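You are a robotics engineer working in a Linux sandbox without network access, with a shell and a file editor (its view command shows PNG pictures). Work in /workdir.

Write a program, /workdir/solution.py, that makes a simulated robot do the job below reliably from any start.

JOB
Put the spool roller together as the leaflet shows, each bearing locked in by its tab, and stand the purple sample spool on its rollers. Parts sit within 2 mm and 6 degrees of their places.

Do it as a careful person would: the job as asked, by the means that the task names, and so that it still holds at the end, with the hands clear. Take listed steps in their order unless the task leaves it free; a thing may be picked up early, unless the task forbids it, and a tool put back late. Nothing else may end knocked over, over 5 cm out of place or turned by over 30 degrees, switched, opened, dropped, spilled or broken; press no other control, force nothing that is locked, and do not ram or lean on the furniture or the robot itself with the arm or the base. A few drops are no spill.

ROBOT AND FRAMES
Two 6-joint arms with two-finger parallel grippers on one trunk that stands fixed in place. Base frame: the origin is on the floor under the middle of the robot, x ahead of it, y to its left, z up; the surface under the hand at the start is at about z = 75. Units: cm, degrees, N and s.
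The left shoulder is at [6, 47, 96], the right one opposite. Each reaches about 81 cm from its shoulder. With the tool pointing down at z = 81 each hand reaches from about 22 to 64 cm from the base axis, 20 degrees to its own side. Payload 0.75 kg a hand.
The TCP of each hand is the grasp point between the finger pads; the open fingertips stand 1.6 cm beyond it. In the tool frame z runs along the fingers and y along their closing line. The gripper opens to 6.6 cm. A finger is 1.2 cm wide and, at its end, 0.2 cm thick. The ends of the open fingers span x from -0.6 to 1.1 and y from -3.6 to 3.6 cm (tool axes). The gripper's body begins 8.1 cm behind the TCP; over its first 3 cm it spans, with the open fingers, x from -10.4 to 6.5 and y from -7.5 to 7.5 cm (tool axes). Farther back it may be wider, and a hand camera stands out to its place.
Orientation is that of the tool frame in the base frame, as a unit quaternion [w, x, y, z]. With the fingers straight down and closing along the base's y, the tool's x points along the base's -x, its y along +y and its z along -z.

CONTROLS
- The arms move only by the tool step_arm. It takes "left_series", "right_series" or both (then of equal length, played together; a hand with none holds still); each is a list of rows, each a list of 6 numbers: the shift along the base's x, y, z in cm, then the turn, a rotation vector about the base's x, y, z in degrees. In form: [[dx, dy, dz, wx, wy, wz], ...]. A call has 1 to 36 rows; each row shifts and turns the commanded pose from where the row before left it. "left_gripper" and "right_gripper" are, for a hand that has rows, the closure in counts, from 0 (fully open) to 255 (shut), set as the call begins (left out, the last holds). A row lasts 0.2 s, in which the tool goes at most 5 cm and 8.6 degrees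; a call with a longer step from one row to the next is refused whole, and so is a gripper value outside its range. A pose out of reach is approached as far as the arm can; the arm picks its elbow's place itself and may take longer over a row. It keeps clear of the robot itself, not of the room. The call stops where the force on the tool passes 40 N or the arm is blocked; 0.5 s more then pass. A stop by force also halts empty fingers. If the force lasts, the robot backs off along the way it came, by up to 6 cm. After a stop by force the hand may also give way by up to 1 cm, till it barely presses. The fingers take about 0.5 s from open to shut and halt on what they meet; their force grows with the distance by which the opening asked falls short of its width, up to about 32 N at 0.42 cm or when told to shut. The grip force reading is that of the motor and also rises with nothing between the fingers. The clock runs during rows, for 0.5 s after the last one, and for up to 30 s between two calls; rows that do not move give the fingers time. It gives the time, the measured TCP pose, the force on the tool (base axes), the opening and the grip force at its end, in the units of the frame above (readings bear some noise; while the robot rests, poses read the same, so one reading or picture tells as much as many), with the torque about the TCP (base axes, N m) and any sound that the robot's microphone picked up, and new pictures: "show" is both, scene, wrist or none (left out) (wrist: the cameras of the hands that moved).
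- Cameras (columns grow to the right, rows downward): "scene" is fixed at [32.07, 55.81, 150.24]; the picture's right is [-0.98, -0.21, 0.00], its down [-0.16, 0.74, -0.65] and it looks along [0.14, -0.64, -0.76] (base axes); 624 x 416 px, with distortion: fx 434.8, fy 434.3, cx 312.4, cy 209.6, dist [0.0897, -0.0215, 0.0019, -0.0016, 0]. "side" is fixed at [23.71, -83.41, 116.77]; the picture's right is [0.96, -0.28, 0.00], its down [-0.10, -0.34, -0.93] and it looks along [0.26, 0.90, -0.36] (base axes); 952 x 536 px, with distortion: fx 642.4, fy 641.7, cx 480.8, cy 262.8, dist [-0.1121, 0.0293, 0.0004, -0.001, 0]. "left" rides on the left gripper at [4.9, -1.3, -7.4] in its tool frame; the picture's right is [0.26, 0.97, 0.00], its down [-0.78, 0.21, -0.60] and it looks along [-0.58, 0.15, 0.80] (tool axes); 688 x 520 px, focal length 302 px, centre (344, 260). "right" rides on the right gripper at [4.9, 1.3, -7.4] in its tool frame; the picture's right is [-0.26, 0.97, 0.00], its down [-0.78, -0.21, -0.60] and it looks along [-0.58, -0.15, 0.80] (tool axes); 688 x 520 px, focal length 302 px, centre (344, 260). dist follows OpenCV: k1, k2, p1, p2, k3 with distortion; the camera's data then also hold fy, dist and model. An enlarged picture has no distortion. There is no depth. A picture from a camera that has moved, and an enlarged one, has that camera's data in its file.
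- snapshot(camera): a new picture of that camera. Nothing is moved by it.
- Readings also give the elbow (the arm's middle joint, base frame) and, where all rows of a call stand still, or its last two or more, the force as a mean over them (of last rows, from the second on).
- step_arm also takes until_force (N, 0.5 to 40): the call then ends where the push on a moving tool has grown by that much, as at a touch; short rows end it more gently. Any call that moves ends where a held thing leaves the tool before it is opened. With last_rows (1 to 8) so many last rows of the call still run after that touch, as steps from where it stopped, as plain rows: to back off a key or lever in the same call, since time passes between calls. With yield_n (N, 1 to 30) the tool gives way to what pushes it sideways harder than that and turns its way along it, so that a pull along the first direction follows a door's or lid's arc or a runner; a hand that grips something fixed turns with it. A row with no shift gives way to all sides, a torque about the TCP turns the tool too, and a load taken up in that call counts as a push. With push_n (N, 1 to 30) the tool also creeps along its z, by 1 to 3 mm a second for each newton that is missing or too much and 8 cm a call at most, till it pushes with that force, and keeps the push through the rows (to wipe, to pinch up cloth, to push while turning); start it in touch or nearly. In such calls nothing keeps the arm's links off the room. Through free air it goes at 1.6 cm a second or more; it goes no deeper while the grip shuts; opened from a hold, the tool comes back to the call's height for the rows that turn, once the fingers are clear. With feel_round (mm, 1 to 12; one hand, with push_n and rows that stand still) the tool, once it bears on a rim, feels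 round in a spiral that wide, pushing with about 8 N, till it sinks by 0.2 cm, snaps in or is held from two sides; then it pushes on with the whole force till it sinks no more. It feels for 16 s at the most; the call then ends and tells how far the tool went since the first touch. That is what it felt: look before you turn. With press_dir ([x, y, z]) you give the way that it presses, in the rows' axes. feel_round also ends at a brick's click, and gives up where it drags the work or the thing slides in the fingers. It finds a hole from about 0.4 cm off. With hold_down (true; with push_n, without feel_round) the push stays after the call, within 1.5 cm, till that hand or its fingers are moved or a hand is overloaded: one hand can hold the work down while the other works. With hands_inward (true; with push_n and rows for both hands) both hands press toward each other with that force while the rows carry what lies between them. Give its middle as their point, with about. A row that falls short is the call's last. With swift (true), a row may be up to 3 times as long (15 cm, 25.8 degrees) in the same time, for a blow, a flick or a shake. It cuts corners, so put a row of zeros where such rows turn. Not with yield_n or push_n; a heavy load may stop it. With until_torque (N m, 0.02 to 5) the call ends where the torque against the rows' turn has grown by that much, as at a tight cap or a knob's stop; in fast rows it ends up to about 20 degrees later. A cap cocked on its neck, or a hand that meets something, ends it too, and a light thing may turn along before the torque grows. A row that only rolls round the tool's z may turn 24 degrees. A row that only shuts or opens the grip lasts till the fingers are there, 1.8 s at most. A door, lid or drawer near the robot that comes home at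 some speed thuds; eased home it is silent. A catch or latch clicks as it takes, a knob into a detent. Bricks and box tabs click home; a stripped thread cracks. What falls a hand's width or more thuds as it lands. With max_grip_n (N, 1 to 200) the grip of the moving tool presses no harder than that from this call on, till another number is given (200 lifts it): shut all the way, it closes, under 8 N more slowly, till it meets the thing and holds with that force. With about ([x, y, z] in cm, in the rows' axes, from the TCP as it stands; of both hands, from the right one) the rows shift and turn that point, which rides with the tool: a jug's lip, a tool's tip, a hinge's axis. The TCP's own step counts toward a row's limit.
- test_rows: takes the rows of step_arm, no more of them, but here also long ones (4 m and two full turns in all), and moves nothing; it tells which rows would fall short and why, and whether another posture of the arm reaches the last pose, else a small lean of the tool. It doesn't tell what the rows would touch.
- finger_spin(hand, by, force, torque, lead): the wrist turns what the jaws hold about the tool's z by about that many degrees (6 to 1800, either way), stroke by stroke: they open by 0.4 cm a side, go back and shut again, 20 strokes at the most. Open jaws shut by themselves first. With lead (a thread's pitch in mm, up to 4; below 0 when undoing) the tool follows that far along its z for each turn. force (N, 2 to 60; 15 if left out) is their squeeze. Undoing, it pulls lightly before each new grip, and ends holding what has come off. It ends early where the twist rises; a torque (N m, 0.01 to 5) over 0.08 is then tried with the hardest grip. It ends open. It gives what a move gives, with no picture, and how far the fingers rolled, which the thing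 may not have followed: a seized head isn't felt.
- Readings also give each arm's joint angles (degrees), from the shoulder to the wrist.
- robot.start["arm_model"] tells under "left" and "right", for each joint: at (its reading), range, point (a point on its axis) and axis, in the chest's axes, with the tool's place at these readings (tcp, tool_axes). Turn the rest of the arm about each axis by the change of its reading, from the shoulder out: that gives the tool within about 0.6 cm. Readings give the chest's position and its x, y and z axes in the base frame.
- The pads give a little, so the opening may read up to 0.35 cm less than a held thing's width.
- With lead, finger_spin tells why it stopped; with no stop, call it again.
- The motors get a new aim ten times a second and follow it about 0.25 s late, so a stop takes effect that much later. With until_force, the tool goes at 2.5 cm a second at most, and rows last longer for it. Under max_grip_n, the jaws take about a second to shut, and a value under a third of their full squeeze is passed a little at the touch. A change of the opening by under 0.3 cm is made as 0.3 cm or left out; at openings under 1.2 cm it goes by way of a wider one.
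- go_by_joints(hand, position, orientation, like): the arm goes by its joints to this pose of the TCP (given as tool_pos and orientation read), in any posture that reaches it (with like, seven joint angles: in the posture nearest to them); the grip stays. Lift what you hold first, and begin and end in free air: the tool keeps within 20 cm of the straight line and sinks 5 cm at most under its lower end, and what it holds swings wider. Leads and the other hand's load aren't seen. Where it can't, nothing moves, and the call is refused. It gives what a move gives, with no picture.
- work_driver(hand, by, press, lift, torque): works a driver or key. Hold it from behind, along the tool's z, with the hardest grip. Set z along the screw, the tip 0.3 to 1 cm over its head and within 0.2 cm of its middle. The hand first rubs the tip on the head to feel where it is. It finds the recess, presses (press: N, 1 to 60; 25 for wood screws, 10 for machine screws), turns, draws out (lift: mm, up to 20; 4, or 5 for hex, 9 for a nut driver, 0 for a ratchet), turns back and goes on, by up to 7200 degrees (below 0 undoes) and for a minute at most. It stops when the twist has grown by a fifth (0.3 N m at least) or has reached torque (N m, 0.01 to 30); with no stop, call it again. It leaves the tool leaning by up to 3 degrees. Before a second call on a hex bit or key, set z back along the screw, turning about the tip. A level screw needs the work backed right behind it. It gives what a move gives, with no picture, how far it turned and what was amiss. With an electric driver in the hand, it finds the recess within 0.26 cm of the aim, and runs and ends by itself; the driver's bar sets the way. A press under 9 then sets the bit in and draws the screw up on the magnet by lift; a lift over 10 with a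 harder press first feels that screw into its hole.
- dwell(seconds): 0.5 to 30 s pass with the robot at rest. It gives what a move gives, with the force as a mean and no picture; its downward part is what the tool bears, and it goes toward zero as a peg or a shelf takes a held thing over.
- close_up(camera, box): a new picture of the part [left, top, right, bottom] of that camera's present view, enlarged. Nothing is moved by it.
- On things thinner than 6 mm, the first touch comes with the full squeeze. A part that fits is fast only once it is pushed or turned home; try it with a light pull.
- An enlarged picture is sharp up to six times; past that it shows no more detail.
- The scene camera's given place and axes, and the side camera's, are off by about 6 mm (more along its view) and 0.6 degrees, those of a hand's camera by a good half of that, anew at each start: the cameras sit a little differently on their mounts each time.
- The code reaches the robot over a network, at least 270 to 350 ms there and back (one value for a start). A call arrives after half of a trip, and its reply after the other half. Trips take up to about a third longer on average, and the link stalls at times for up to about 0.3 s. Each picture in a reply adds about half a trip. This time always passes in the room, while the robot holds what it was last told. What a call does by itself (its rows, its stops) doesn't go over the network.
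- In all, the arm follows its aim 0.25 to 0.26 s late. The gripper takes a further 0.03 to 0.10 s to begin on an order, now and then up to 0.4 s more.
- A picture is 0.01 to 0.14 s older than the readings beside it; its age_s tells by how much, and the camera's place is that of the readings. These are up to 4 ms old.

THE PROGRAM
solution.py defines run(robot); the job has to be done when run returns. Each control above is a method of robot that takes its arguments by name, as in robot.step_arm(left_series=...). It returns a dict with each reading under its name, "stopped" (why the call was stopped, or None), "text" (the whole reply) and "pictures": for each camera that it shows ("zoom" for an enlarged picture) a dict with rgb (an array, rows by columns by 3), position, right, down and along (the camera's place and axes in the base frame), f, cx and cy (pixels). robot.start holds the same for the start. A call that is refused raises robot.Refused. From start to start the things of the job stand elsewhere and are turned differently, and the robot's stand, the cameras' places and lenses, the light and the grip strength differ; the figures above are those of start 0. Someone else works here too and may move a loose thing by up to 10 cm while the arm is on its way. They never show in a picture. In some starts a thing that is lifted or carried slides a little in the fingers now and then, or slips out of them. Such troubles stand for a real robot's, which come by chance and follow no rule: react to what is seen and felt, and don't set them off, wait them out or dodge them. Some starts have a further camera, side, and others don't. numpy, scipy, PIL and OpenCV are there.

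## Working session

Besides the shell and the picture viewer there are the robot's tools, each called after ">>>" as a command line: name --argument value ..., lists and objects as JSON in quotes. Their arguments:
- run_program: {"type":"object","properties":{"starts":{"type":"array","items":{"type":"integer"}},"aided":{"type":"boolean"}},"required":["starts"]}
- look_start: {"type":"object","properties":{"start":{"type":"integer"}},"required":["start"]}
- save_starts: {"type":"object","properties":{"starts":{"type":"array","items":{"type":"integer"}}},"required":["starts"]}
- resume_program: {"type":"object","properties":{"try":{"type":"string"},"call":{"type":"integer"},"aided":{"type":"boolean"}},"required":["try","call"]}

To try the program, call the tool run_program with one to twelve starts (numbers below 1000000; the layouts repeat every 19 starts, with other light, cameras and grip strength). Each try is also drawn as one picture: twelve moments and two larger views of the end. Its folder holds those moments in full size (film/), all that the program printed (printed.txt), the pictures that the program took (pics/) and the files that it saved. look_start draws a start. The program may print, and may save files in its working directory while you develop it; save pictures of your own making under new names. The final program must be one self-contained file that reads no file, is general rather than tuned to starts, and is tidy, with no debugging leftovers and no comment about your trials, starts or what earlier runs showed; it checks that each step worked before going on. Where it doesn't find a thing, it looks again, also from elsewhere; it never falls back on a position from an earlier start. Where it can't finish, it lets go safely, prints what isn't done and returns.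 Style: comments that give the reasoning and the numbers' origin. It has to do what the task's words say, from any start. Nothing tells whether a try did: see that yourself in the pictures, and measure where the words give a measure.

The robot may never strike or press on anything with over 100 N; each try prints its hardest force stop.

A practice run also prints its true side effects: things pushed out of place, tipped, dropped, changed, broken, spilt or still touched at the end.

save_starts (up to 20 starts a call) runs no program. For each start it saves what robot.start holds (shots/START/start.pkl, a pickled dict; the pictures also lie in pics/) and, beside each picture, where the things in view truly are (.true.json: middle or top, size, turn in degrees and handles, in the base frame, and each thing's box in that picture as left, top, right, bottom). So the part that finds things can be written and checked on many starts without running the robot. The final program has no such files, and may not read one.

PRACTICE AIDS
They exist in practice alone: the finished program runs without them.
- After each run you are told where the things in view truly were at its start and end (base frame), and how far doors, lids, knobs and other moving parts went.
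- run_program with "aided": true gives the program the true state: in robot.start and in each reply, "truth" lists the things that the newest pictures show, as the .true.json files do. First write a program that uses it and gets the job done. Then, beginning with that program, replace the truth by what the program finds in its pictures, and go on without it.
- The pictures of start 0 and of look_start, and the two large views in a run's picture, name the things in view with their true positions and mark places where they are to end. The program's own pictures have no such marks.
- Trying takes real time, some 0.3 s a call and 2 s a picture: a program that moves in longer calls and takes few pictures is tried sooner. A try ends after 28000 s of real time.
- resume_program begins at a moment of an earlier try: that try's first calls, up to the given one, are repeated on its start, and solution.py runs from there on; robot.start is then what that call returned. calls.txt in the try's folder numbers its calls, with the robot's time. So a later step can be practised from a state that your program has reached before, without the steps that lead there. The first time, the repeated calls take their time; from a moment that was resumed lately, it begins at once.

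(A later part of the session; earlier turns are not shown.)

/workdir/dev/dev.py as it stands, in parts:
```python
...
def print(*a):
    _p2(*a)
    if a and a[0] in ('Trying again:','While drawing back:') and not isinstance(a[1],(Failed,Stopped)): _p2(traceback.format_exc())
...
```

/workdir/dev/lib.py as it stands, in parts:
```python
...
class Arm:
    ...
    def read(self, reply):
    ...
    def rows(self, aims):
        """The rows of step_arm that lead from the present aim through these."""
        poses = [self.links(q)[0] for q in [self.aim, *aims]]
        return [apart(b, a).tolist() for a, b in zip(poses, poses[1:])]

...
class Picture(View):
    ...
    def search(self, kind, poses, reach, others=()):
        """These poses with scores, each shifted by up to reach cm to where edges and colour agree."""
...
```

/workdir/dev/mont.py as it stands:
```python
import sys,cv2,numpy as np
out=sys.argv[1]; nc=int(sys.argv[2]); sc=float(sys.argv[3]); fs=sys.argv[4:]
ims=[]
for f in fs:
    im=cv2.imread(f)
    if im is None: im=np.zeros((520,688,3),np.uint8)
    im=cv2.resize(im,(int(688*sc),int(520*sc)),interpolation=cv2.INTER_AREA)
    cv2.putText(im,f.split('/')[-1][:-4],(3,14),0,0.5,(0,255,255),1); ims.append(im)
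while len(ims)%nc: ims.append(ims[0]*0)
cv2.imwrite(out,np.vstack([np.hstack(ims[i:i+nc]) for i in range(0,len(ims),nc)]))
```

```bash
cd /workdir/runs/051_start213; sed -n 345,500p log.txt | sed 's/  */ /g; s/\[ /[/g' | cut -c1-190
```

```text
 sits 585 left tab True [0.02 -0.03 -0.07 0.49 -0.37 -0.18] sp 0.00 sh 0.94 vw 0.69 col 0.95 p114_sits
== CP 585 build_in tab t 1293 cpu 115 pics 164
 look tab True [46.39 -39.1 75.86] [-0.02 -0.07 0.01 0.08 0.13 -0.12] sp 0.00 sh 0.98 vw 1.00 col 1.00 p115_look_tab
 take 589 right tab cost 6.3 w 2.20 gap 3.10 lean 29 [46.39 -39.1 75.86]
 last look 1.00 p116_lastlook
 shut 2.08
 took gap 2.08 miss [-0. -0.1 -0.14 0. -0. 0. ]
CHAOS drop 597 right tab 16 19 [42.83 -14.75 83.04]
 shut 0.00
Trying again: chaos: the held thing left the tool
 recover 599 [(0.0, array([12.08, 13.18, -15.53, -4.93, 66.09, 36.6 ]))]
 FIND AGAIN tab [42.91 -14.7 76.8 ]
 recognise right tab YES [47.11 -18.88 76.79] sp 0.00 sh 0.96 vw 1.00 col 1.00 p117_rec_tab_y
 scan right [42.91 -14.7 76. ] t 1341 cpu 118 []
 FOUND tab [47.11 -18.88 76.79] up [-0. 0. -1.] yaw 152
== CP 603 build_in tab t 1341 cpu 118 pics 169
 look tab True [41.47 -38.49 75.84] [-0.03 -0.01 -0.01 0.08 0.05 0.2 ] sp 0.00 sh 0.98 vw 0.96 col 1.00 p118_look_tab
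 take 606 right tab cost 3.5 w 2.20 gap 3.10 lean 26 [41.47 -38.49 75.84]
 last look 0.98 p119_lastlook
 shut 2.08
 took gap 2.08 miss [-0. -0.09 -0.04 0.06 -0. -0. ]
 put_down 618 tab [47.96 -25.85 77.92]
 hold 620 True [0.01 0.01 0.01 0. 0.01 -0. ] raw [-0.01 0.01 0.07 0.02 0.09 -0.04] lean 20 sp 0.00 sh 0.98 vw 0.51 col 0.80 p120_hold
 look tab True [47.96 -27.07 75.85] [0.41 0.55 -2.45 -45.84 3.61 -8.78] sp 0.00 sh 0.97 vw 1.00 col 1.00 p121_look_tab
 look tab True [47.93 -27.09 75.85] [-0.03 -0.01 -0. -0.03 -0. 0.04] sp 0.00 sh 0.98 vw 0.96 col 1.00 p122_look_tab
 take 633 right tab cost 6.4 w 2.20 gap 3.10 lean 19 [47.93 -27.09 75.85]
 last look 1.00 p123_lastlook
 shut 2.08
 took gap 2.08 miss [-0. -0.05 0.05 0.24 -0. -0. ]
 hold 644 True [0.02 -0. 0.01 0. -0.02 0. ] raw [0.03 -0. 0.01 0.01 -0.13 0.01] lean 60 sp 0.00 sh 1.00 vw 0.45 col 0.95 p124_hold
 assembly 646 right True [-0.02 0.11 0. -0.19 0.09 -0.05] z 75.00 whole 0.81 sp 0.00 sh 0.90 vw 0.47 col 0.97 p125_asm
 corner_in 647
 glide 652 [0.14 -0.83 2.62 -0.06 -17.38 0.14] F [0.4 -1. 0.9]
 glide 653 [0.76 0.44 3.22 0.05 -18.23 -0.03] F [3.8 1.9 -2.8]
 glide 654 [0.64 0.42 2.18 0.07 -17.85 0.31] F [-3. -0.6 1.7]
 lean 655 [0.69 -0.01 2.17 0.03 -18.14 -0.18] F [-1.2 -1.7 1.7]
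 lean 656 [0.67 -0.12 2.08 -0.04 -18.13 0. ] F [-4.3 -1.7 0.7]
 lean 657 [0.65 -0.15 2.04 0.24 -18.43 -0.39] F [-1.6 -1.2 -1.6]
 lean 658 [0.03 -0.06 2.13 0.16 -17.98 -0.08] F [-5. -1.1 2.6]
 lean 659 [-0.01 -0.07 1.94 0.25 -10.28 0.9 ] F [3.1 0.3 -2.4]
 lean 660 [0. -0.06 1.81 0.13 -5.05 0.59] F [2.9 1.8 -2.9]
 lean 661 [-0.03 -0.1 1.59 -0.43 -3.6 0.88] F [-0.4 -3.1 4.9]
 lean 662 [-0.02 0.01 0.87 0.33 -0.07 0.52] F [3.8 1.5 -2.7]
 seat 662
 glide 663 [-0.04 0. 0.33 -0.13 0.06 -0.02] F [0.8 -0.2 1.8]
 glide 664 [-0.05 -0. -0.07 -0.12 0. 0.2 ] F [-4.2 -2.5 3.8]
 assembly 669 right True [0.03 -0.03 -0.01 0.05 -0.13 0.06] z 75.00 whole 0.87 sp 0.03 sh 0.94 vw 0.74 col 0.93 p126_asm
 sits 670 right tab True [0.05 -0.13 -0.11 -1.78 -1.05 0.7 ] sp 0.00 sh 0.90 vw 0.63 col 0.91 p127_sits
== CP 670 build_in tab t 1473 cpu 126 pics 181
 look tab True [47.12 -18.87 75.6 ] [0.01 0.02 -1.19 -0. 0.2 -0.3 ] sp 0.00 sh 0.95 vw 1.00 col 1.00 p128_look_tab
 take 673 right tab cost 6.8 w 3.00 gap 3.90 lean 20 [47.12 -18.87 75.6 ]
 last look 0.97 p129_lastlook
 shut 2.90
 took gap 2.90 miss [0. 0.05 -0.01 -0.06 0. -0. ]
 put_down 680 tab [47.91 -25.87 77.92]
 hold 682 True [-0.15 -0.1 -0.15 0. 0.05 -0. ] raw [0.37 -0. -1.19 0.01 0.28 -0.02] lean 35 sp 0.00 sh 0.86 vw 0.90 col 0.75 p130_hold
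 look tab True [48.05 -25.44 76.22] [0.08 2.14 -1.57 -31.36 -1.19 1.45] sp 0.00 sh 0.75 vw 0.94 col 0.98 p131_look_tab
 look tab True [48.01 -25.57 76.24] [-0.05 -0.13 0.08 1.8 -0.05 0.36] sp 0.00 sh 0.97 vw 0.98 col 1.00 p132_look_tab
 take 695 right tab cost 10.2 w 2.20 gap 3.10 lean 35 [48.01 -25.57 76.24]
 last look 1.00 p133_lastlook
 shut 2.08
 took gap 2.08 miss [0. 0.02 -0.02 0.04 -0. -0. ]
 hold 709 True [0.06 -0. 0.03 -0. -0.03 -0. ] raw [0.09 -0. -0.02 -0. -0.33 0.02] lean 60 sp 0.00 sh 0.84 vw 0.49 col 0.96 p134_hold
 assembly 711 right True [-0.01 0.04 -0. 0.08 0.19 0.05] z 75.00 whole 0.80 sp 0.02 sh 0.89 vw 0.46 col 0.97 p135_asm
 corner_in 712
 glide 716 [0.26 -0.91 2.55 -0.51 -18.02 0.05] F [-4.6 -1.1 6.1]
 glide 717 [0.71 0.54 3.23 0.08 -17.7 0.24] F [3.1 2.1 -3.5]
 glide 718 [0.65 0.48 2.01 0.04 -17.68 0.42] F [-3.8 -2.6 2.4]
 lean 719 [0.62 0.09 2.1 -0.19 -17.88 -0.22] F [-0.1 0.6 -2.3]
 lean 720 [0.62 -0.05 2.2 -0.01 -17.9 0.07] F [-2.7 -1.9 2.3]
 lean 721 [0.62 -0.1 2.02 0.21 -17.97 -0.07] F [-3. -2.9 1.9]
 lean 722 [0.1 -0.04 2.07 -0.09 -17.88 0.26] F [-4.9 -0.7 1.3]
 lean 723 [0.06 0.02 2.02 0.22 -10.06 0.8 ] F [1.9 1.5 -3.6]
 lean 724 [0.04 -0.03 1.91 0.14 -4.93 0.84] F [2.2 1.3 -3.3]
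 lean 725 [0.02 -0.07 1.71 -0.49 -3.73 0.53] F [-1.6 -1.8 7.3]
 lean 726 [-0.01 -0.1 1.74 -0.57 0.27 0.57] F [-0.2 -2.8 4.5]
 lean 727 [0.01 0.33 1.84 0.21 -0.33 0.14] F [2.3 2. -2.9]
 lean 728 [-0.03 0.05 1.67 -0.89 0.39 -0.16] F [-3.8 -1.2 9.7]
 seat 728
 glide 729 [-0. -0.08 1.69 -0.71 0.32 0.35] F [-6.1 -5.9 9.9]
 press 730 [0. -0.05 1.67 -0.64 0.39 0.31] F [-1. -1.7 11.1]
 press 731 [-0.04 -0. 1.68 -0.53 0.5 0.33] F [-4.5 -2. 12.6]
 press 732 [-0.03 -0.01 1.68 -0.46 0.49 0.15] F [0.9 -1.5 10.2]
 press 733 [-0.03 -0.03 1.68 -0.46 0.49 0.15] F [0.9 -2.6 11.4]
 press 734 [-0.03 0.05 1.66 -0.35 0.38 0.12] F [-1.6 0.5 12.6]
 press 735 [-0.04 0.06 1.66 -0.35 0.52 0.04] F [-1. -1.3 11.1]
Trying again: the tab does not go down
 recover 735 [(2.08, array([-15.62, 8.57, 3.76, 38.59, 2.24, -174.31]))]
 put_down 736 tab [46.17 -27.31 75.53]
 hold 738 True [-0.05 0.03 -0.01 -0. -0.02 -0. ] raw [-0.05 0.04 -0.02 -0.01 -0.22 0. ] lean 19 sp 0.00 sh 0.75 vw 0.49 col 0.98 p136_hold
 look tab True [53.71 -39.55 75.85] [0.08 -0.11 -0.11 0.24 0.27 -0.54] sp 0.00 sh 0.99 vw 1.00 col 0.98 p137_look_tab
 assembly 748 left True [-0.03 -0.06 -0. 0.16 0.05 -0.19] z 74.99 whole 0.94 sp 0.03 sh 0.97 vw 0.62 col 1.00 p138_asm
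 sits 749 left bearing False [-0.21 0.15 -0.4 -5.25 -82.88 -146.56] out 0.18 sp 0.56 sh 0.46 vw 0.67 col 0.69 p139_sits
 assembly 751 left True [0. -0. -0. -0.08 -0.09 0.11] z 74.99 whole 0.91 sp 0.00 sh 0.95 vw 0.61 col 0.95 p140_asm
 sits 752 left bearing None [0.21 -0.86 -0.4 74.97 -35.14 -145.98] out 0.18 sp 0.95 sh 0.99 vw 0.02 col 0.00 p141_sits
 assembly 755 left True [0.02 -0.01 -0. 0.07 -0.02 0.03] z 74.99 whole 0.92 sp 0.09 sh 0.97 vw 0.44 col 0.96 p142_asm
 sits 756 left bearing False [0.07 -0.52 0.45 83.96 27.44 144.31] out 0.18 sp 0.84 sh 0.89 vw 0.04 col 0.00 p143_sits
 look bearing False [38.82 -3.29 78.79] [0. 0. 0. 0. 0. 0.] sp 0.32 sh 0.53 vw 0.20 col 0.88 p144_look_bearing
 FIND AGAIN bearing [38.82 -3.29 78.79]
 recognise right bearing no [40.22 -4.28 77.03] sp 0.55 sh 0.48 vw 0.48 col 0.75 p145_rec_bearing_n
 recognise right bearing no [40.21 -4.15 77.14] sp 0.56 sh 0.44 vw 0.41 col 0.74 p146_rec_bearing_n
 scan right [39.94 -3.29 76. ] t 1692 cpu 152 ['bearing']
 recognise right bearing no [43.46 -9.84 77. ] sp 0.47 sh 0.33 vw 0.57 col 0.91 p147_rec_bearing_n
 recognise right bearing no [41.8 -2.26 77.12] sp 0.75 sh 0.64 vw 0.02 col 0.00 p148_rec_bearing_n
 recognise right bearing no [37.6 -9.86 77.02] sp 0.47 sh 0.31 vw 0.48 col 0.87 p149_rec_bearing_n
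 recognise right bearing no [40.59 -9.89 77.07] sp 0.80 sh 0.33 vw 0.43 col 1.00 p150_rec_bearing_n
 recognise right bearing no [43.54 -9.9 77.01] sp 0.49 sh 0.39 vw 0.48 col 0.99 p151_rec_bearing_n
 recognise right bearing no [42.84 -11.03 77.66] sp 0.00 sh 0.00 vw 0.00 col 0.00 p152_rec_bearing_n
 recognise right bearing no [43.52 -9.88 77.16] sp 0.50 sh 0.40 vw 0.50 col 0.98 p153_rec_bearing_n
 recognise right bearing no [37.59 -9.72 77.11] sp 0.49 sh 0.41 vw 0.47 col 1.00 p154_rec_bearing_n
 recognise right bearing no [40.62 -9.95 76.98] sp 0.75 sh 0.36 vw 0.44 col 1.00 p155_rec_bearing_n
 recognise right bearing no [42.17 -2.27 77.14] sp 0.75 sh 0.66 vw 0.02 col 0.00 p156_rec_bearing_n
 recognise right bearing no [43.57 -9.87 77.19] sp 0.43 sh 0.32 vw 0.48 col 0.99 p157_rec_bearing_n
 recognise right bearing no [41.8 -2.46 77.11] sp 0.63 sh 0.53 vw 0.24 col 1.00 p158_rec_bearing_n
 recognise right bearing no [40.55 -9.8 76.97] sp 0.71 sh 0.34 vw 0.28 col 1.00 p159_rec_bearing_n
 recognise right bearing no [40.57 -10.22 77.2 ] sp 0.90 sh 0.71 vw 0.02 col 0.00 p160_rec_bearing_n
 recognise right bearing no [42.13 -2.25 77.21] sp 0.75 sh 0.71 vw 0.02 col 0.00 p161_rec_bearing_n
 recognise right bearing no [37.6 -9.87 77.03] sp 0.50 sh 0.34 vw 0.48 col 1.00 p162_rec_bearing_n
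 recognise right bearing no [37.58 -9.85 77.12] sp 0.47 sh 0.36 vw 0.48 col 1.00 p163_rec_bearing_n
 recognise right bearing no [37.55 -2.49 77.26] sp 0.51 sh 0.61 vw 0.15 col 1.00 p164_rec_bearing_n
 recognise right bearing no [37.53 -9.53 76.95] sp 0.66 sh 0.48 vw 0.23 col 0.00 p165_rec_bearing_n
 recognise right bearing no [43.62 -10.03 77.49] sp 0.69 sh 0.39 vw 0.25 col 0.00 p166_rec_bearing_n
 recognise right bearing no [36.99 -10.77 77.37] sp 0.44 sh 0.42 vw 0.46 col 1.00 p167_rec_bearing_n
 recognise right bearing no [37.61 -9.47 77.08] sp 0.69 sh 0.49 vw 0.22 col 0.00 p168_rec_bearing_n
 recognise right bearing no [42.11 -2.21 77.3 ] sp 0.75 sh 0.68 vw 0.02 col 0.00 p169_rec_bearing_n
 recognise right bearing no [37.61 -10.57 76.99] sp 0.55 sh 0.48 vw 0.26 col 1.00 p170_rec_bearing_n
 recognise right bearing no [37.55 -9.82 77.35] sp 0.48 sh 0.41 vw 0.48 col 1.00 p171_rec_bearing_n
 recognise right bearing no [43.71 -10.08 77.55] sp 0.70 sh 0.47 vw 0.24 col 0.00 p172_rec_bearing_n
 recognise right bearing no [37.58 -10.5 77.3 ] sp 0.58 sh 0.45 vw 0.48 col 0.91 p173_rec_bearing_n
 recognise right bearing no [37.59 -3.25 77.32] sp 0.43 sh 0.59 vw 0.16 col 0.00 p174_rec_bearing_n
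 recognise right bearing no [37.76 -10.23 77.31] sp 0.62 sh 0.33 vw 0.35 col 0.84 p175_rec_bearing_n
 scan right [39.94 -3.29 76. ] t 1708 cpu 204 ['bearing']
 recognise left bearing no [42.07 -1.84 77.12] sp 0.77 sh 0.64 vw 0.83 col 0.94 p176_rec_bearing_n
 recognise left bearing no [41.8 -2.37 77. ] sp 0.61 sh 0.55 vw 0.70 col 0.98 p177_rec_bearing_n
 recognise left bearing no [46.23 -9.73 76.92] sp 0.31 sh 0.54 vw 0.45 col 0.88 p178_rec_bearing_n
 recognise left bearing no [39.65 -10.6 77.07] sp 0.00 sh 0.00 vw 0.04 col 0.00 p179_rec_bearing_n
 recognise left bearing no [40.54 -6.97 77.21] sp 0.65 sh 0.59 vw 0.44 col 0.77 p180_rec_bearing_n
 recognise left bearing no [41.79 -2.21 77.24] sp 0.72 sh 0.58 vw 0.67 col 0.99 p181_rec_bearing_n
 recognise left bearing no [41.82 -2.91 77.36] sp 0.71 sh 0.52 vw 0.72 col 0.98 p182_rec_bearing_n
 recognise left bearing no [42.99 -7.36 76.88] sp 0.44 sh 0.59 vw 0.43 col 0.61 p183_rec_bearing_n
 recognise left bearing no [40.59 -6.86 77.34] sp 0.57 sh 0.66 vw 0.41 col 0.68 p184_rec_bearing_n
 recognise left bearing no [39.9 -10.8 77.04] sp 0.00 sh 0.00 vw 0.00 col 0.00 p185_rec_bearing_n
 recognise left bearing no [45.87 -10.09 77.1 ] sp 0.48 sh 0.67 vw 0.31 col 0.92 p186_rec_bearing_n
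 recognise left bearing no [43.17 -10.82 77.19] sp 0.00 sh 0.00 vw 0.00 col 0.00 p187_rec_bearing_n
 scan left [45.18 3.07 76. ] t 1792 cpu 222 ['bearing']
 recognise left bearing no [42.52 -2.42 77.06] sp 0.68 sh 0.55 vw 0.52 col 1.00 p188_rec_bearing_n
 recognise left bearing no [41.77 -2.92 77.3 ] sp 0.68 sh 0.57 vw 0.67 col 0.99 p189_rec_bearing_n
 recognise left bearing no [39.68 -10.59 77.05] sp 0.00 sh 0.00 vw 0.06 col 0.00 p190_rec_bearing_n
 recognise left bearing no [41.84 -2.14 77.4 ] sp 0.69 sh 0.64 vw 0.93 col 0.89 p191_rec_bearing_n
 recognise left bearing no [40.6 -7.31 77.67] sp 0.51 sh 0.62 vw 0.69 col 0.81 p192_rec_bearing_n
 recognise left bearing no [38.39 -1.38 76.92] sp 0.42 sh 0.81 vw 0.03 col 0.00 p193_rec_bearing_n
 recognise left bearing no [40.57 -7.67 77.28] sp 0.40 sh 0.61 vw 0.71 col 0.79 p194_rec_bearing_n
 recognise left bearing no [40.48 -6.55 77.65] sp 0.63 sh 0.67 vw 0.44 col 0.76 p195_rec_bearing_n
 recognise left bearing no [43.04 -7.57 77.26] sp 0.56 sh 0.61 vw 0.62 col 0.51 p196_rec_bearing_n
 scan left [39.94 3.07 76. ] t 1820 cpu 235 ['bearing']
 recognise right bearing no [38.25 -3.65 77.15] sp 0.67 sh 0.45 vw 0.13 col 0.00 p197_rec_bearing_n
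```

```bash
cd /workdir/runs/051_start213; python3 ../../dev/mont.py /tmp/m.png 3 0.75 p135_asm.jpg p138_asm.jpg p139_sits.jpg p140_asm.jpg p141_sits.jpg p143_sits.jpg; grep -n "bearing" log.txt | grep "sits" | sed 's/  */ /g' | cut -c1-150 | head -40
```

```text
177: sits 301 right bearing True [-0.02 -0.03 -0.05 -0.08 0. -0.2 ] out 1.46 sp 0.81 sh 0.85 vw 0.91 col 1.00 p059_sits
191: sits 329 left bearing True [-0.02 0.1 -0.01 -0.31 -0. 0.03] out 1.55 sp 0.80 sh 0.85 vw 0.91 col 1.00 p065_sits
194: sits 333 left bearing True [-0.03 0.09 -0.05 -0.04 0. -0.05] out 1.55 sp 0.72 sh 0.90 vw 0.91 col 1.00 p067_sits
196: sits 335 right bearing True [-0.01 -0.02 -0.04 -0.19 0. -0.05] out 1.46 sp 0.80 sh 0.88 vw 0.89 col 1.00 p069_sits
215: sits 367 left bearing True [-0.01 -1.3 -0.03 -0.16 -0. -0.07] out 0.17 sp 0.87 sh 0.91 vw 0.60 col 1.00 p071_sits
217: sits 369 right bearing True [-0.01 -1.31 -0.03 -0.28 0. 0.06] out 0.17 sp 0.84 sh 0.90 vw 0.58 col 0.96 p073_sits
246: sits 418 right bearing True [ 0.01 0.03 -0.06 -0.03 -0. 0.12] out 1.52 sp 0.84 sh 0.82 vw 0.91 col 1.00 p084_sits
259: sits 448 left bearing True [ 0.02 -0.03 -0.06 1.24 -0. -0.13] out 1.47 sp 0.84 sh 0.85 vw 0.91 col 1.00 p090_sits
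262: sits 452 left bearing True [ 0.01 0.03 -0.03 -0.14 -0. -0.06] out 1.49 sp 0.77 sh 0.86 vw 0.91 col 1.00 p092_sits
264: sits 454 right bearing True [ 0. 0.08 -0.03 -0.01 0. -0.23] out 1.55 sp 0.79 sh 0.85 vw 0.91 col 1.00 p094_sits
286: sits 493 left bearing True [ 0. -1.29 -0.03 -0.32 -0. -0.06] out 0.18 sp 0.83 sh 0.93 vw 0.61 col 1.00 p096_sits
288: sits 497 right bearing True [-0.02 -1.24 -0.02 -0.22 -0. -0.1 ] out 0.23 sp 0.87 sh 0.92 vw 0.72 col 1.00 p098_sits
290: sits 501 left bearing True [-0. -1.29 -0.03 -0.21 0. -0.01] out 0.18 sp 0.84 sh 0.92 vw 0.59 col 1.00 p100_sits
292: sits 505 right bearing True [ 0.01 -1.28 -0. -0.33 -0. -0.12] out 0.17 sp 0.87 sh 0.91 vw 0.61 col 1.00 p102_sits
437: sits 749 left bearing False [ -0.21 0.15 -0.4 -5.25 -82.88 -146.56] out 0.18 sp 0.56 sh 0.46 vw 0.67 col 0.69 p139_sits
439: sits 752 left bearing None [ 0.21 -0.86 -0.4 74.97 -35.14 -145.98] out 0.18 sp 0.95 sh 0.99 vw 0.02 col 0.00 p141_sits
441: sits 756 left bearing False [ 0.07 -0.52 0.45 83.96 27.44 144.31] out 0.18 sp 0.84 sh 0.89 vw 0.04 col 0.00 p143_sits
```

View /tmp/m.png

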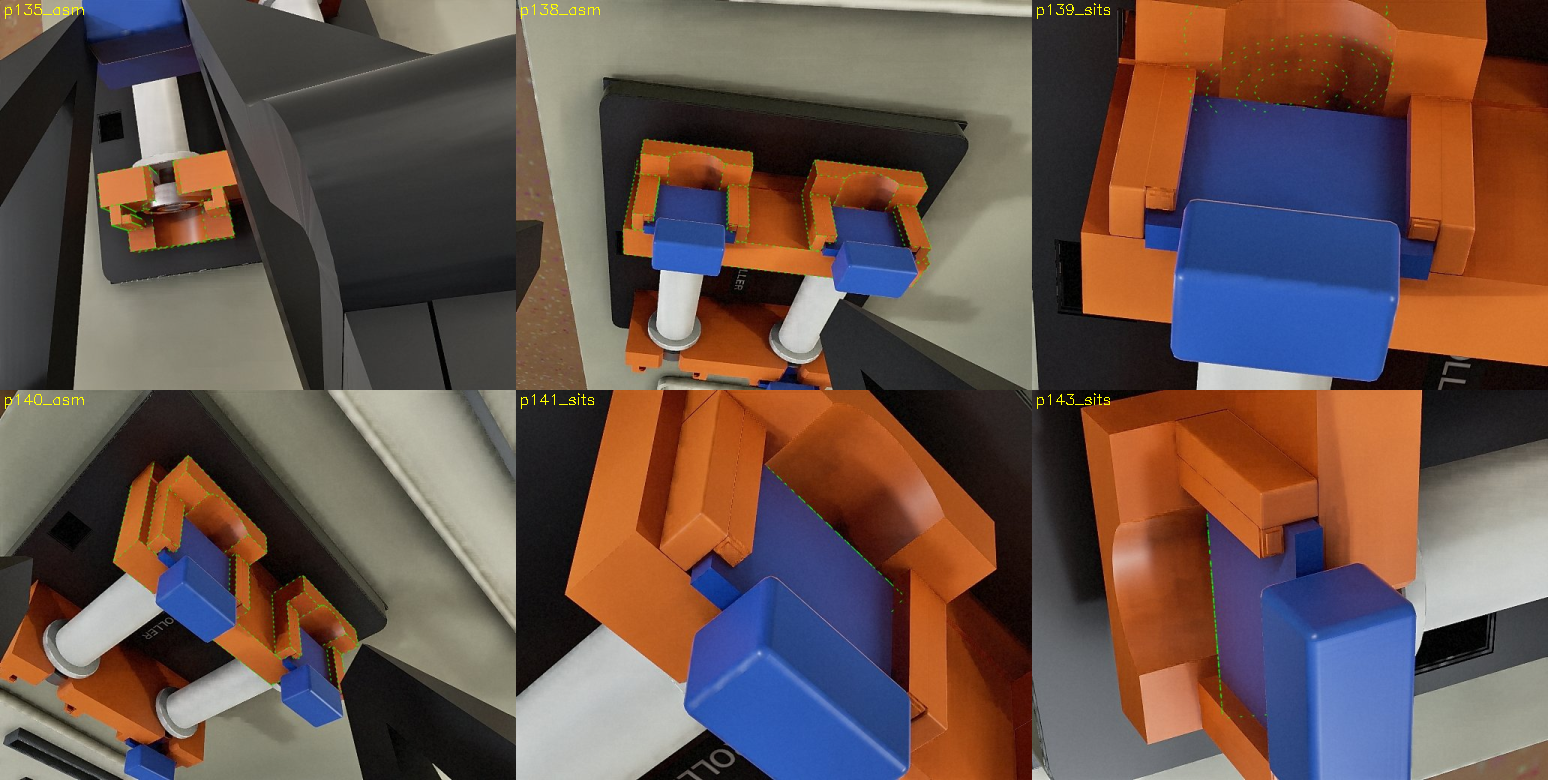

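```bash
cd /workdir/runs; cat > /tmp/outs.py <<'E'
import glob,re,collections
import numpy as np
allo=[];rows=[]
for f in sorted(glob.glob('0[345]*_start*/log.txt')):
    L=open(f).read().split('\n')
    # last 4 bearing sits before first tab CP
    idx=[i for i,l in enumerate(L) if l.startswith('== CP') and 'build_in tab' in l]
    if not idx: continue
    o=[float(re.search(r'out (\S+)',l).group(1)) for l in L[:idx[0]] if ' sits ' in l and 'bearing True' in l][-4:]
    if len(o)<4: continue
    allo+=o
    tr=[l[14:] for l in L if l.startswith('Trying again') and 'tab' in l and 'chaos' not in l]
    # count of "stands on bearing" retries: leans between corner_in and seat
    n=[];c=None
    for l in L:
        if ' corner_in' in l: c=0
        elif c is not None and ' lean ' in l[:9]: c+=1
        elif c is not None and ' seat ' in l[:9]: n.append(c); c=None
    nh=sum('does not go home' in l for l in L)
    if max(o)>0.2 or tr or nh: rows.append((f[:-8],o,n,tr,nh))
print(len(allo),sorted(collections.Counter(allo).items()))
for r in rows: print(*r)
E
python3 /tmp/outs.py | cut -c1-200
```

```text
312 [(0.13, 1), (0.14, 3), (0.15, 9), (0.16, 60), (0.17, 115), (0.18, 52), (0.19, 30), (0.2, 13), (0.21, 10), (0.22, 7), (0.23, 4), (0.24, 2), (0.25, 4), (0.26, 2)]
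034_start115 [0.17, 0.26, 0.17, 0.15] [0, 0, 0, 0] [] 0
034_start118 [0.2, 0.16, 0.16, 0.21] [0, 0, 0, 0] [] 0
034_start119 [0.25, 0.18, 0.17, 0.17] [0, 0, 0, 0] [] 0
034_start128 [0.17, 0.19, 0.17, 0.17] [0, 0, 0, 0, 0] ['the tab is not between its rails'] 0
037_start124 [0.16, 0.22, 0.16, 0.2] [0, 0, 0, 0] [] 0
037_start125 [0.22, 0.16, 0.18, 0.17] [0, 0, 0, 0] [] 1
037_start129 [0.17, 0.19, 0.21, 0.18] [0, 0, 0, 0] [] 0
037_start131 [0.23, 0.25, 0.16, 0.16] [0, 0, 0, 0] [] 0
037_start132 [0.26, 0.17, 0.18, 0.17] [0, 0, 0, 0] [] 0
037_start133 [0.17, 0.16, 0.15, 0.21] [0, 0, 0, 0] [] 0
037_start134 [0.22, 0.17, 0.13, 0.15] [0, 0, 0, 0] [] 0
040_start140 [0.19, 0.16, 0.17, 0.17] [0, 0, 0, 0] [] 3
040_start141 [0.16, 0.22, 0.17, 0.18] [0, 0, 0, 0] [] 0
040_start143 [0.2, 0.18, 0.21, 0.17] [0, 0, 0, 0] [] 0
040_start144 [0.2, 0.17, 0.16, 0.21] [0, 0, 0, 0] [] 0
042_start153 [0.22, 0.16, 0.19, 0.17] [0, 0, 0, 0] ['the tab does not go in'] 0
042_start154 [0.18, 0.18, 0.17, 0.17] [0, 0, 0, 0, 0, 0] ['the tab does not sit right', 'the tab does not find the face of the frame', 'the tab does not go down'] 0
042_start159 [0.17, 0.15, 0.16, 0.17] [0, 0, 0, 0] ['the fingers shut to the wrong width for the tab'] 1
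047_start162 [0.17, 0.23, 0.15, 0.17] [0, 0, 0, 0] [] 0
047_start164 [0.25, 0.17, 0.17, 0.17] [0, 0, 0, 0] [] 0
047_start166 [0.21, 0.17, 0.17, 0.18] [0, 0, 0, 0] [] 0
047_start168 [0.23, 0.17, 0.17, 0.18] [0, 0, 0, 0] [] 0
047_start169 [0.17, 0.22, 0.2, 0.18] [0, 0, 0, 0] [] 0
047_start171 [0.24, 0.19, 0.17, 0.18] [0, 0, 0, 0] [] 0
049_start185 [0.17, 0.17, 0.18, 0.18] [0, 0, 0, 0] ['a tab is not to be found'] 0
049_start187 [0.14, 0.24, 0.16, 0.17] [0, 0, 0, 0] [] 0
049_start191 [0.25, 0.2, 0.16, 0.17] [0, 0, 0, 0] ['the fingers shut to the wrong width for the tab', 'the fingers shut to the wrong width for the tab'] 0
049_start192 [0.19, 0.17, 0.21, 0.17] [0, 0, 0, 0] [] 0
049_start195 [0.16, 0.19, 0.16, 0.18] [0, 0, 0] ['no finger reaches the tab', 'no finger reaches the tab', 'no finger reaches the tab', 'no finger reaches the tab', 'no finger reaches the tab', 'no fi
051_start211 [0.21, 0.17, 0.15, 0.17] [0, 0, 0, 0] [] 0
051_start212 [0.21, 0.17, 0.17, 0.17] [0, 0, 0, 0] [] 0
051_start213 [0.18, 0.23, 0.18, 0.17] [0, 0, 0, 0] ['the tab does not go down'] 0
051_start216 [0.22, 0.19, 0.17, 0.17] [0, 0, 0, 0] ['the fingers shut to the wrong width for the tab'] 0
051_start218 [0.17, 0.16, 0.18, 0.16] [0, 0, 0, 0] [] 1
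051_start219 [0.18, 0.21, 0.18, 0.17] [0, 0, 0, 0] [] 0
```

```bash
cd /workdir/runs/051_start213; sed -n 264,293p log.txt | sed 's/  */ /g; s/\[ /[/g' | cut -c1-190; python3 ../../dev/mont.py /tmp/m.png 2 1.0 p098_sits.jpg p102_sits.jpg p135_asm.jpg p125_asm.jpg; cat ../../dev/dev.py | head -150
```

```text
 sits 454 right bearing True [0. 0.08 -0.03 -0.01 0. -0.23] out 1.55 sp 0.79 sh 0.85 vw 0.91 col 1.00 p094_sits
 push 0.14 0.3 -> 1.92 [-0.17 1.86 -0.16] [0.16 1.97 -0.46] [-2. 1.9 0.6] [-3.2 -1.9 1.5]
 push 0.3 0.3 -> 1.58 [0.03 1.57 -0.19] [-0.04 1.59 -0.25] [-2.9 2.9 0.3] [-2.3 -2.1 -1.1]
 push 0.3 0.3 -> 1.21 [-0.09 1.23 -0.16] [-0.05 1.18 -0.25] [-3.2 3.9 2.2] [-3.4 -2.6 2.2]
 push 0.3 0.3 -> 0.88 [0.05 0.95 -0.26] [0.08 0.8 -0.3 ] [-3.7 2.9 1.8] [-3.5 -2.1 1.8]
 push 0.14 0.3 -> 0.68 [0.12 0.73 -0.31] [0.04 0.63 -0.27] [-4. 3.5 1.2] [-3. -2.3 1.9]
 push 0.14 0.3 -> 0.56 [0.08 0.57 -0.23] [-0.11 0.54 -0.34] [-3.9 5.1 0.8] [-3.3 -2.9 1.5]
 push 0.14 0.3 -> 0.54 [0.11 0.54 -0.27] [-0.12 0.54 -0.32] [-2.9 4.1 1.2] [-1.1 -1.3 -2.2]
 push 0.14 1 -> 0.50 [-0.23 0.49 -0.63] [0.06 0.51 -0.37] [1.2 1.9 1.8] [1.1 -0.8 -2. ]
 push 0.14 0.3 -> 0.36 [-0.13 0.34 -0.24] [-0.04 0.39 -0.24] [-3. 3.3 0.9] [-1.8 -2.4 0.6]
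 push 0.14 0.3 -> 0.32 [0.06 0.22 -0.23] [-0.23 0.43 -0.23] [-5.3 4.9 1.8] [-1.2 -2.9 1.2]
 push 0.14 0.3 -> 0.29 [0.14 0.19 -0.32] [-0.18 0.4 -0.17] [-4.1 4.4 1.9] [5. 0.5 -1.5]
 push 0.14 1 -> 0.27 [0.11 0.19 -0.41] [-0.01 0.36 -0.24] [2. 1.9 -0.1] [1.4 -1.5 0.8]
 push -0.3 0 -> 0.57 [-0.18 0.56 -0.33] [0.22 0.58 -0.44] [3.7 -4.8 -1.9] [4.2 2.1 -3.2]
 push 0.14 0.3 -> 0.43 [0.03 0.41 -0.12] [0.13 0.46 -0.46] [-2.4 3.5 1. ] [-3.3 -2.2 2.3]
 push 0.14 0.3 -> 0.32 [0.01 0.29 -0.3 ] [-0.03 0.34 -0.42] [-3.2 3.7 2.9] [-3.9 -1.9 0.8]
 push 0.14 0.3 -> 0.28 [-0.04 0.23 -0.42] [-0.02 0.33 -0.45] [-3.4 4.6 2. ] [-4.2 -2.9 1.2]
 push 0.14 2 -> 0.13 [-0.07 0.14 -0.6 ] [-0.03 0.13 -0.46] [-2.5 6.9 2.6] [-3. -5.4 2.3]
 push 0.14 0.3 -> 0.14 [0.18 0.18 -0.63] [-0.2 0.1 -0.51] [-2.7 3.3 1. ] [-1.5 -0.9 -0.3]
 push 0.14 2 -> 0.14 [-0.18 0.22 -0.68] [0.05 0.07 -0.51] [5.8 -1.4 -3. ] [4.1 -2.1 0.3]
 push -0.3 0 -> 0.42 [-0.01 0.58 -0.43] [0.14 0.26 -0.43] [4.4 -4.7 -2.6] [3. 2.6 -2.3]
 assembly 492 left True [0. -0.05 -0. -0.02 -0.14 -0.11] z 74.99 whole 0.80 sp 0.00 sh 0.93 vw 0.86 col 0.95 p095_asm
 sits 493 left bearing True [0. -1.29 -0.03 -0.32 -0. -0.06] out 0.18 sp 0.83 sh 0.93 vw 0.61 col 1.00 p096_sits
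 assembly 496 right True [0.02 0.07 0. -0.04 0.15 0.26] z 74.99 whole 0.84 sp 0.02 sh 0.94 vw 0.87 col 0.98 p097_asm
 sits 497 right bearing True [-0.02 -1.24 -0.02 -0.22 -0. -0.1 ] out 0.23 sp 0.87 sh 0.92 vw 0.72 col 1.00 p098_sits
 assembly 500 left True [0.04 -0.06 -0. -0.08 -0.22 -0.13] z 74.99 whole 0.83 sp 0.00 sh 0.93 vw 0.77 col 0.95 p099_asm
 sits 501 left bearing True [-0. -1.29 -0.03 -0.21 0. -0.01] out 0.18 sp 0.84 sh 0.92 vw 0.59 col 1.00 p100_sits
 assembly 504 right True [-0.02 0.05 -0. 0.06 0.09 0.01] z 74.99 whole 0.90 sp 0.00 sh 0.91 vw 0.87 col 0.92 p101_asm
 sits 505 right bearing True [0.01 -1.28 -0. -0.33 -0. -0.12] out 0.17 sp 0.87 sh 0.91 vw 0.61 col 1.00 p102_sits
== CP 505 build_in tab t 1136 cpu 107 pics 150
# ---- dev helpers
import traceback,os,sys
class Proxy:
    def __init__(s,robot): s.r=robot; s.start=robot.start; s.Refused=robot.Refused; s.n=0; s.t=0; s.pics=0
    def __getattr__(s,k):
        f=getattr(s.r,k)
        def g(**a):
            s.n+=1; r=f(**a); s.t=r.get('t',s.t); s.pics+=k in('snapshot','close_up')
            snd=[l for l in r.get('text','').split('\n') if any(w in l.lower() for w in ('click','sound','hear','thud','snap'))]
            if snd and k=='step_arm': print('   SOUND',s.n,snd)
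            if r.get('stopped'): print('   STOPPED',s.n,r['stopped'])
            for l in r.get('text','').split('\n'):
                if 'out of reach' in l: print('   SHORT',s.n,l[:170])
            return r
        return g
KINDS={k.name:k for k in PARTS}
NP=[0]; LAST={}; JOB=[]
def keep(name,pic,items=(),others=(),raw=False):
    NP[0]+=1; n=f'p{NP[0]:03d}_{name}'
    cv2.imwrite(n+'.jpg',draw(pic,items,others),[1,85])
    if raw: cv2.imwrite(n+'.png',pic.rgb[:,:,::-1]); pickle.dump(dict(f=pic.f,cx=pic.centre[0],cy=pic.centre[1],camera=pic.camera,fingers=[T for _,T in pic.fingers],T=[T for _,T in items]),open(n+'.pkl','wb'))
    return n
def places(b): return [b.foot]+[p for g in b.groups for p in g]
def checkpoint(b,name=''):
    ix=lambda t: b.things.index(t) if t in b.things else None
    pickle.dump(dict(n=b.robot.n,arms=[dict(errors=a.errors,aim=a.aim,sag=a.sag,esag=a.empty_sag,drawn=a.drawn_mount,skew=a.skew,held=ix(a.held),hold=a.hold,grasp=a.grasp and tuple(a.grasp),q=a.q,gap=a.gap) for a in b.arms],
        things=[(t.kind.name,t.T,t.seat) for t in b.things],trays=b.trays,places=[ix(p.thing) for p in places(b)]),open(f'cp_{b.robot.n}.pkl','wb'))
    print('== CP',b.robot.n,name,'t %.0f cpu %.0f pics %d'%(b.robot.t,time.process_time(),b.robot.pics))
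def restore(cls,robot,path):
    d=pickle.load(open(path,'rb')); robot.n=d['n']
    pics={a:dict(right=(1,0,0),down=(0,1,0),along=(0,0,1),position=(0,0,0)) for a in('left','right')}
    st=dict(robot.start,pictures=pics)
    for a,s in zip(('left','right'),d['arms']):
        for k,v in (('_orientation',(0,0,1,0)),('_tool_pos',(35,0,100)),('_finger_gap',s.get('gap',OPEN)),('_contact_force',(0,0,0))): st.setdefault(a+k,v)
    robot.start=st; b=cls(robot)
    b.things=[Thing(KINDS[k],T) for k,T,c in d['things']]; b.trays=d['trays']
    b.walls.append((CLUTTER, pose(at=(max(tray[0, 3] for tray in b.trays), 0, 0))))
    for t,x in zip(b.things,d['things']): t.seat=x[2]
    for p,i in zip(places(b),d.get('places',[])):
        if i is not None:
            p.thing=b.things[i]
    for a,s in zip(b.arms,d['arms']):
        a.drawn_mount=s['drawn']; a.skew=s.get('skew',np.zeros(3)); a.set_errors(s['errors']); a.aim=s['aim']; a.sag=s['sag']; a.empty_sag=s.get('esag',s['sag']); a.hold=s['hold']; a.held=None if s['held'] is None else b.things[s['held']]; a.q=s['q']
        a.grasp=s.get('grasp') and Grasp(*s['grasp'])
    return b
def wrap(cls,name,after=None,before=None):
    f=getattr(cls,name)
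    def g(self,*a,**k):
        if before: before(self,*a,**k)
        try: r=f(self,*a,**k)
        except Failed:
            if after and name in('see_hold','inspect'): after(self,'FAIL',*a,**k)
            raise
        if after: after(self,r,*a,**k)
        return r
    setattr(cls,name,g)
def _bf(pic,r,kind,starts,cov,others):
    if len(starts)==28: LAST['alt']=(round(r[2],2),round(pic.merit(kind,r,others),2)); return
    LAST['alt']=''; LAST.update(prev=LAST.get('share',0),pic=pic,kind=kind,shape=kind.shape,T=r[0],share=r[2],others=others,start=starts[-1])
wrap(Picture,'best_fit',_bf)
def last(name,raw=False):
    L=LAST; return 'sp %.2f sh %.2f vw %.2f col %.2f '%(L['pic'].spill(L['kind'],L['T'],L['others']),L['share'],L['pic'].in_view(L['shape'],L['T'],L['others']),L['pic'].coloured(L['kind'],L['T'],L['others']))+keep(name,L['pic'],[(L['shape'],L['T'])],L['others'],raw)
lean=lambda T: round(angle(T[:3,2],-UP))
wrap(Bench,'recognise',lambda b,r,arm,kind,*a: print('  recognise',arm.name,kind.name,'YES' if r else 'no',carry(LAST['T'],kind.shape.centre),last('rec_'+kind.name+('_y' if r else '_n'))))
wrap(Bench,'scan',lambda b,r,arm,target,*a,**k: print('  scan',arm.name,target,'t %.0f cpu %.0f'%(b.robot.t,time.process_time()),[k.name for k in b.missing()]))
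wrap(Calibration,'solve',lambda c,r: print('  cal',c.views[-1][0].name,c.views[-1][2],'mis %.1f max %.1f'%(r[-1],r.max())))
wrap(Bench,'view',lambda b,r,arm,target,way,d: r or print('  no view',arm.name,target,way,d))
wrap(Bench,'look',lambda b,r,arm,thing,reach,picture=None: (picture is None) and print('  look',thing.kind.name,r,thing.centre,apart(thing.T,LAST['was']),last('look_'+thing.kind.name)),lambda b,arm,thing,*a: LAST.update(was=thing.T))
wrap(Bench,'find_again',None,lambda b,t: print('  FIND AGAIN',t.kind.name,t.centre))
wrap(Hands,'take',lambda b,r,p: print('  took gap %.2f'%p.arm.gap,'miss',apart(inv(p.arm.hold),p.grasp.pose)),lambda b,p: print(' take',b.robot.n,p.arm.name,p.thing.kind.name,'cost %.1f w %.2f gap %.2f lean'%(p.cost,p.grasp.width,p.grasp.gap),lean(p.thing.T@p.grasp.pose),p.thing.centre))
wrap(Hands,'see_hold',lambda b,r,arm: print('  hold',b.robot.n,r,apart(arm.hold,LAST['hold']),'raw',apart(inv(arm.tool)@LAST['T'],LAST['hold']),'lean',lean(arm.tool),LAST['alt'],last('hold')),lambda b,arm: LAST.update(hold=arm.hold))
wrap(Hands,'drag',lambda b,r,base,goal: print('  dragged',base.centre,heading(base.T)),lambda b,base,goal: print(' drag',b.robot.n,base.centre,heading(base.T)))
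wrap(Hands,'put_down',None,lambda b,arm,spots: print(' put_down',b.robot.n,arm.held.kind.name,spots[0][:3,3]))
wrap(Job,'see_assembly',lambda b,r,arm,*a: print('  assembly',b.robot.n,arm.name,bool(r),apart(b.base.T,LAST['base']),'z %.2f'%b.base.T[2,3],'whole %.2f'%LAST['prev'],last('asm')),lambda b,*a: LAST.update(base=b.base.T))
def _full(b,arm,place): return apart(inv(b.base.T@place.T)@arm.tool@arm.hold,np.eye(4))
CUR={}
wrap(Arm,'take_aim',None,lambda a: print('  take_aim',a.robot.n,a.name,'q',a.q,'slack',a.aim-a.q-a.droop(a.q),'sag',a.sag))
wrap(Arm,'grip',lambda a,r,gap: gap==0 and print('  shut %.2f'%a.gap))
wrap(Job,'seat',None,lambda b,*a: print('  seat',b.robot.n))
for _n in ('centre_in','end_in','tilt_in','cradle','corner_in'): wrap(Job,_n,lambda b,*a: CUR.clear(),(lambda n: lambda b,arm,place: (CUR.update(b=b,place=place),print(' ',n,b.robot.n)))(_n))
def _after(tag): return lambda arm,*a,**k: CUR and arm.held and print('    ',tag,arm.robot.n,_full(CUR['b'],arm,CUR['place']),'F',np.round(arm.force,1))
wrap(Arm,'glide',_after('glide')); wrap(Arm,'press',_after('press')); wrap(Job,'lean_on',lambda b,r,arm,*a: _after('lean ')(arm))
wrap(Job,'recover',None,lambda b,n: (CUR.clear(),print('  recover',b.robot.n,[(round(a.gap,2),apart(inv(LAST['G'])@a.tool,np.eye(4))) for a in b.arms if a is LAST.get('taker')])))
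wrap(Hands,'take',None,lambda b,p: LAST.update(G=p.thing.T@p.grasp.pose,taker=p.arm))
def _col(pic,r,kind,T,others=(),unseen=0.0):
    if unseen and sys._getframe(2).f_code.co_name=='take': print('  last look %.2f'%r,keep('lastlook',pic,[(kind.shape,T)],others))
wrap(Picture,'coloured',_col)
wrap(Job,'sits',lambda b,r,arm,place: print('  sits',b.robot.n,arm.name,place.kind.name,r,apart(inv(b.base.T@place.T)@LAST['T'],np.eye(4)),'out %.2f'%place.out if place.kind is BEARING else '',last('sits')))
_push=push
def push(ps,step,force):
    r=_push(ps,step,force); print('     push',step,force,'-> %.2f'%r,*[p.tip for p in ps],*[np.round(p.arm.force,1) for p in ps]); return r
wrap(Job,'next_step',lambda b,r: checkpoint(b,r and (r.__name__ if not hasattr(r,'func') else r.func.__name__+' '+(r.args[-1] if r.func.__name__=='inspect' else r.args[0][0]).kind.name)))
def finish(b,f):
    try: f()
    except BaseException: print(traceback.format_exc())
    NF[0]=-99; b.leave(); print('undone',dict(b.undone()))
    print('END t %.0f cpu %.0f calls %d pics %d'%(b.robot.t,time.process_time(),b.robot.n,b.robot.pics),'built',len(b.built()))
NF=[0]
def _abort(b,n):
    NF[0]+=1
    if NF[0]>0 and (NF[0]>9 or n>6 or b.robot.t>4300): raise KeyboardInterrupt('dev abort')
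wrap(Job,'recover',None,_abort)
_p2=print
def print(*a):
    _p2(*a)
    if a and a[0] in ('Trying again:','While drawing back:') and not isinstance(a[1],(Failed,Stopped)): _p2(traceback.format_exc())
wrap(Job,'straight_in',lambda b,r,arm,place: place.kind is GUIDE and CUR.clear(),lambda b,arm,place: (CUR.update(b=b,place=place),print('  straight_in',b.robot.n)))
def _lg(b,arm):
    if arm.held.kind is SPOOL and arm.held.centre[2]>0: CUR.update(b=b,place=b.places[-1]) if b.base else None
wrap(Hands,'let_go',lambda b,r,arm: CUR.clear(),_lg)
wrap(Arm,'grip',lambda a,r,gap: _after('open ')(a))
wrap(Arm,'find_skew',lambda a,r: print('  skew',a.name,np.round(a.skew,3).tolist(),np.round(a.drawn_mount[:3,3],3).tolist()))
wrap(Picture,'right_way_round',lambda p,r,*a: print('  ends',r))
```

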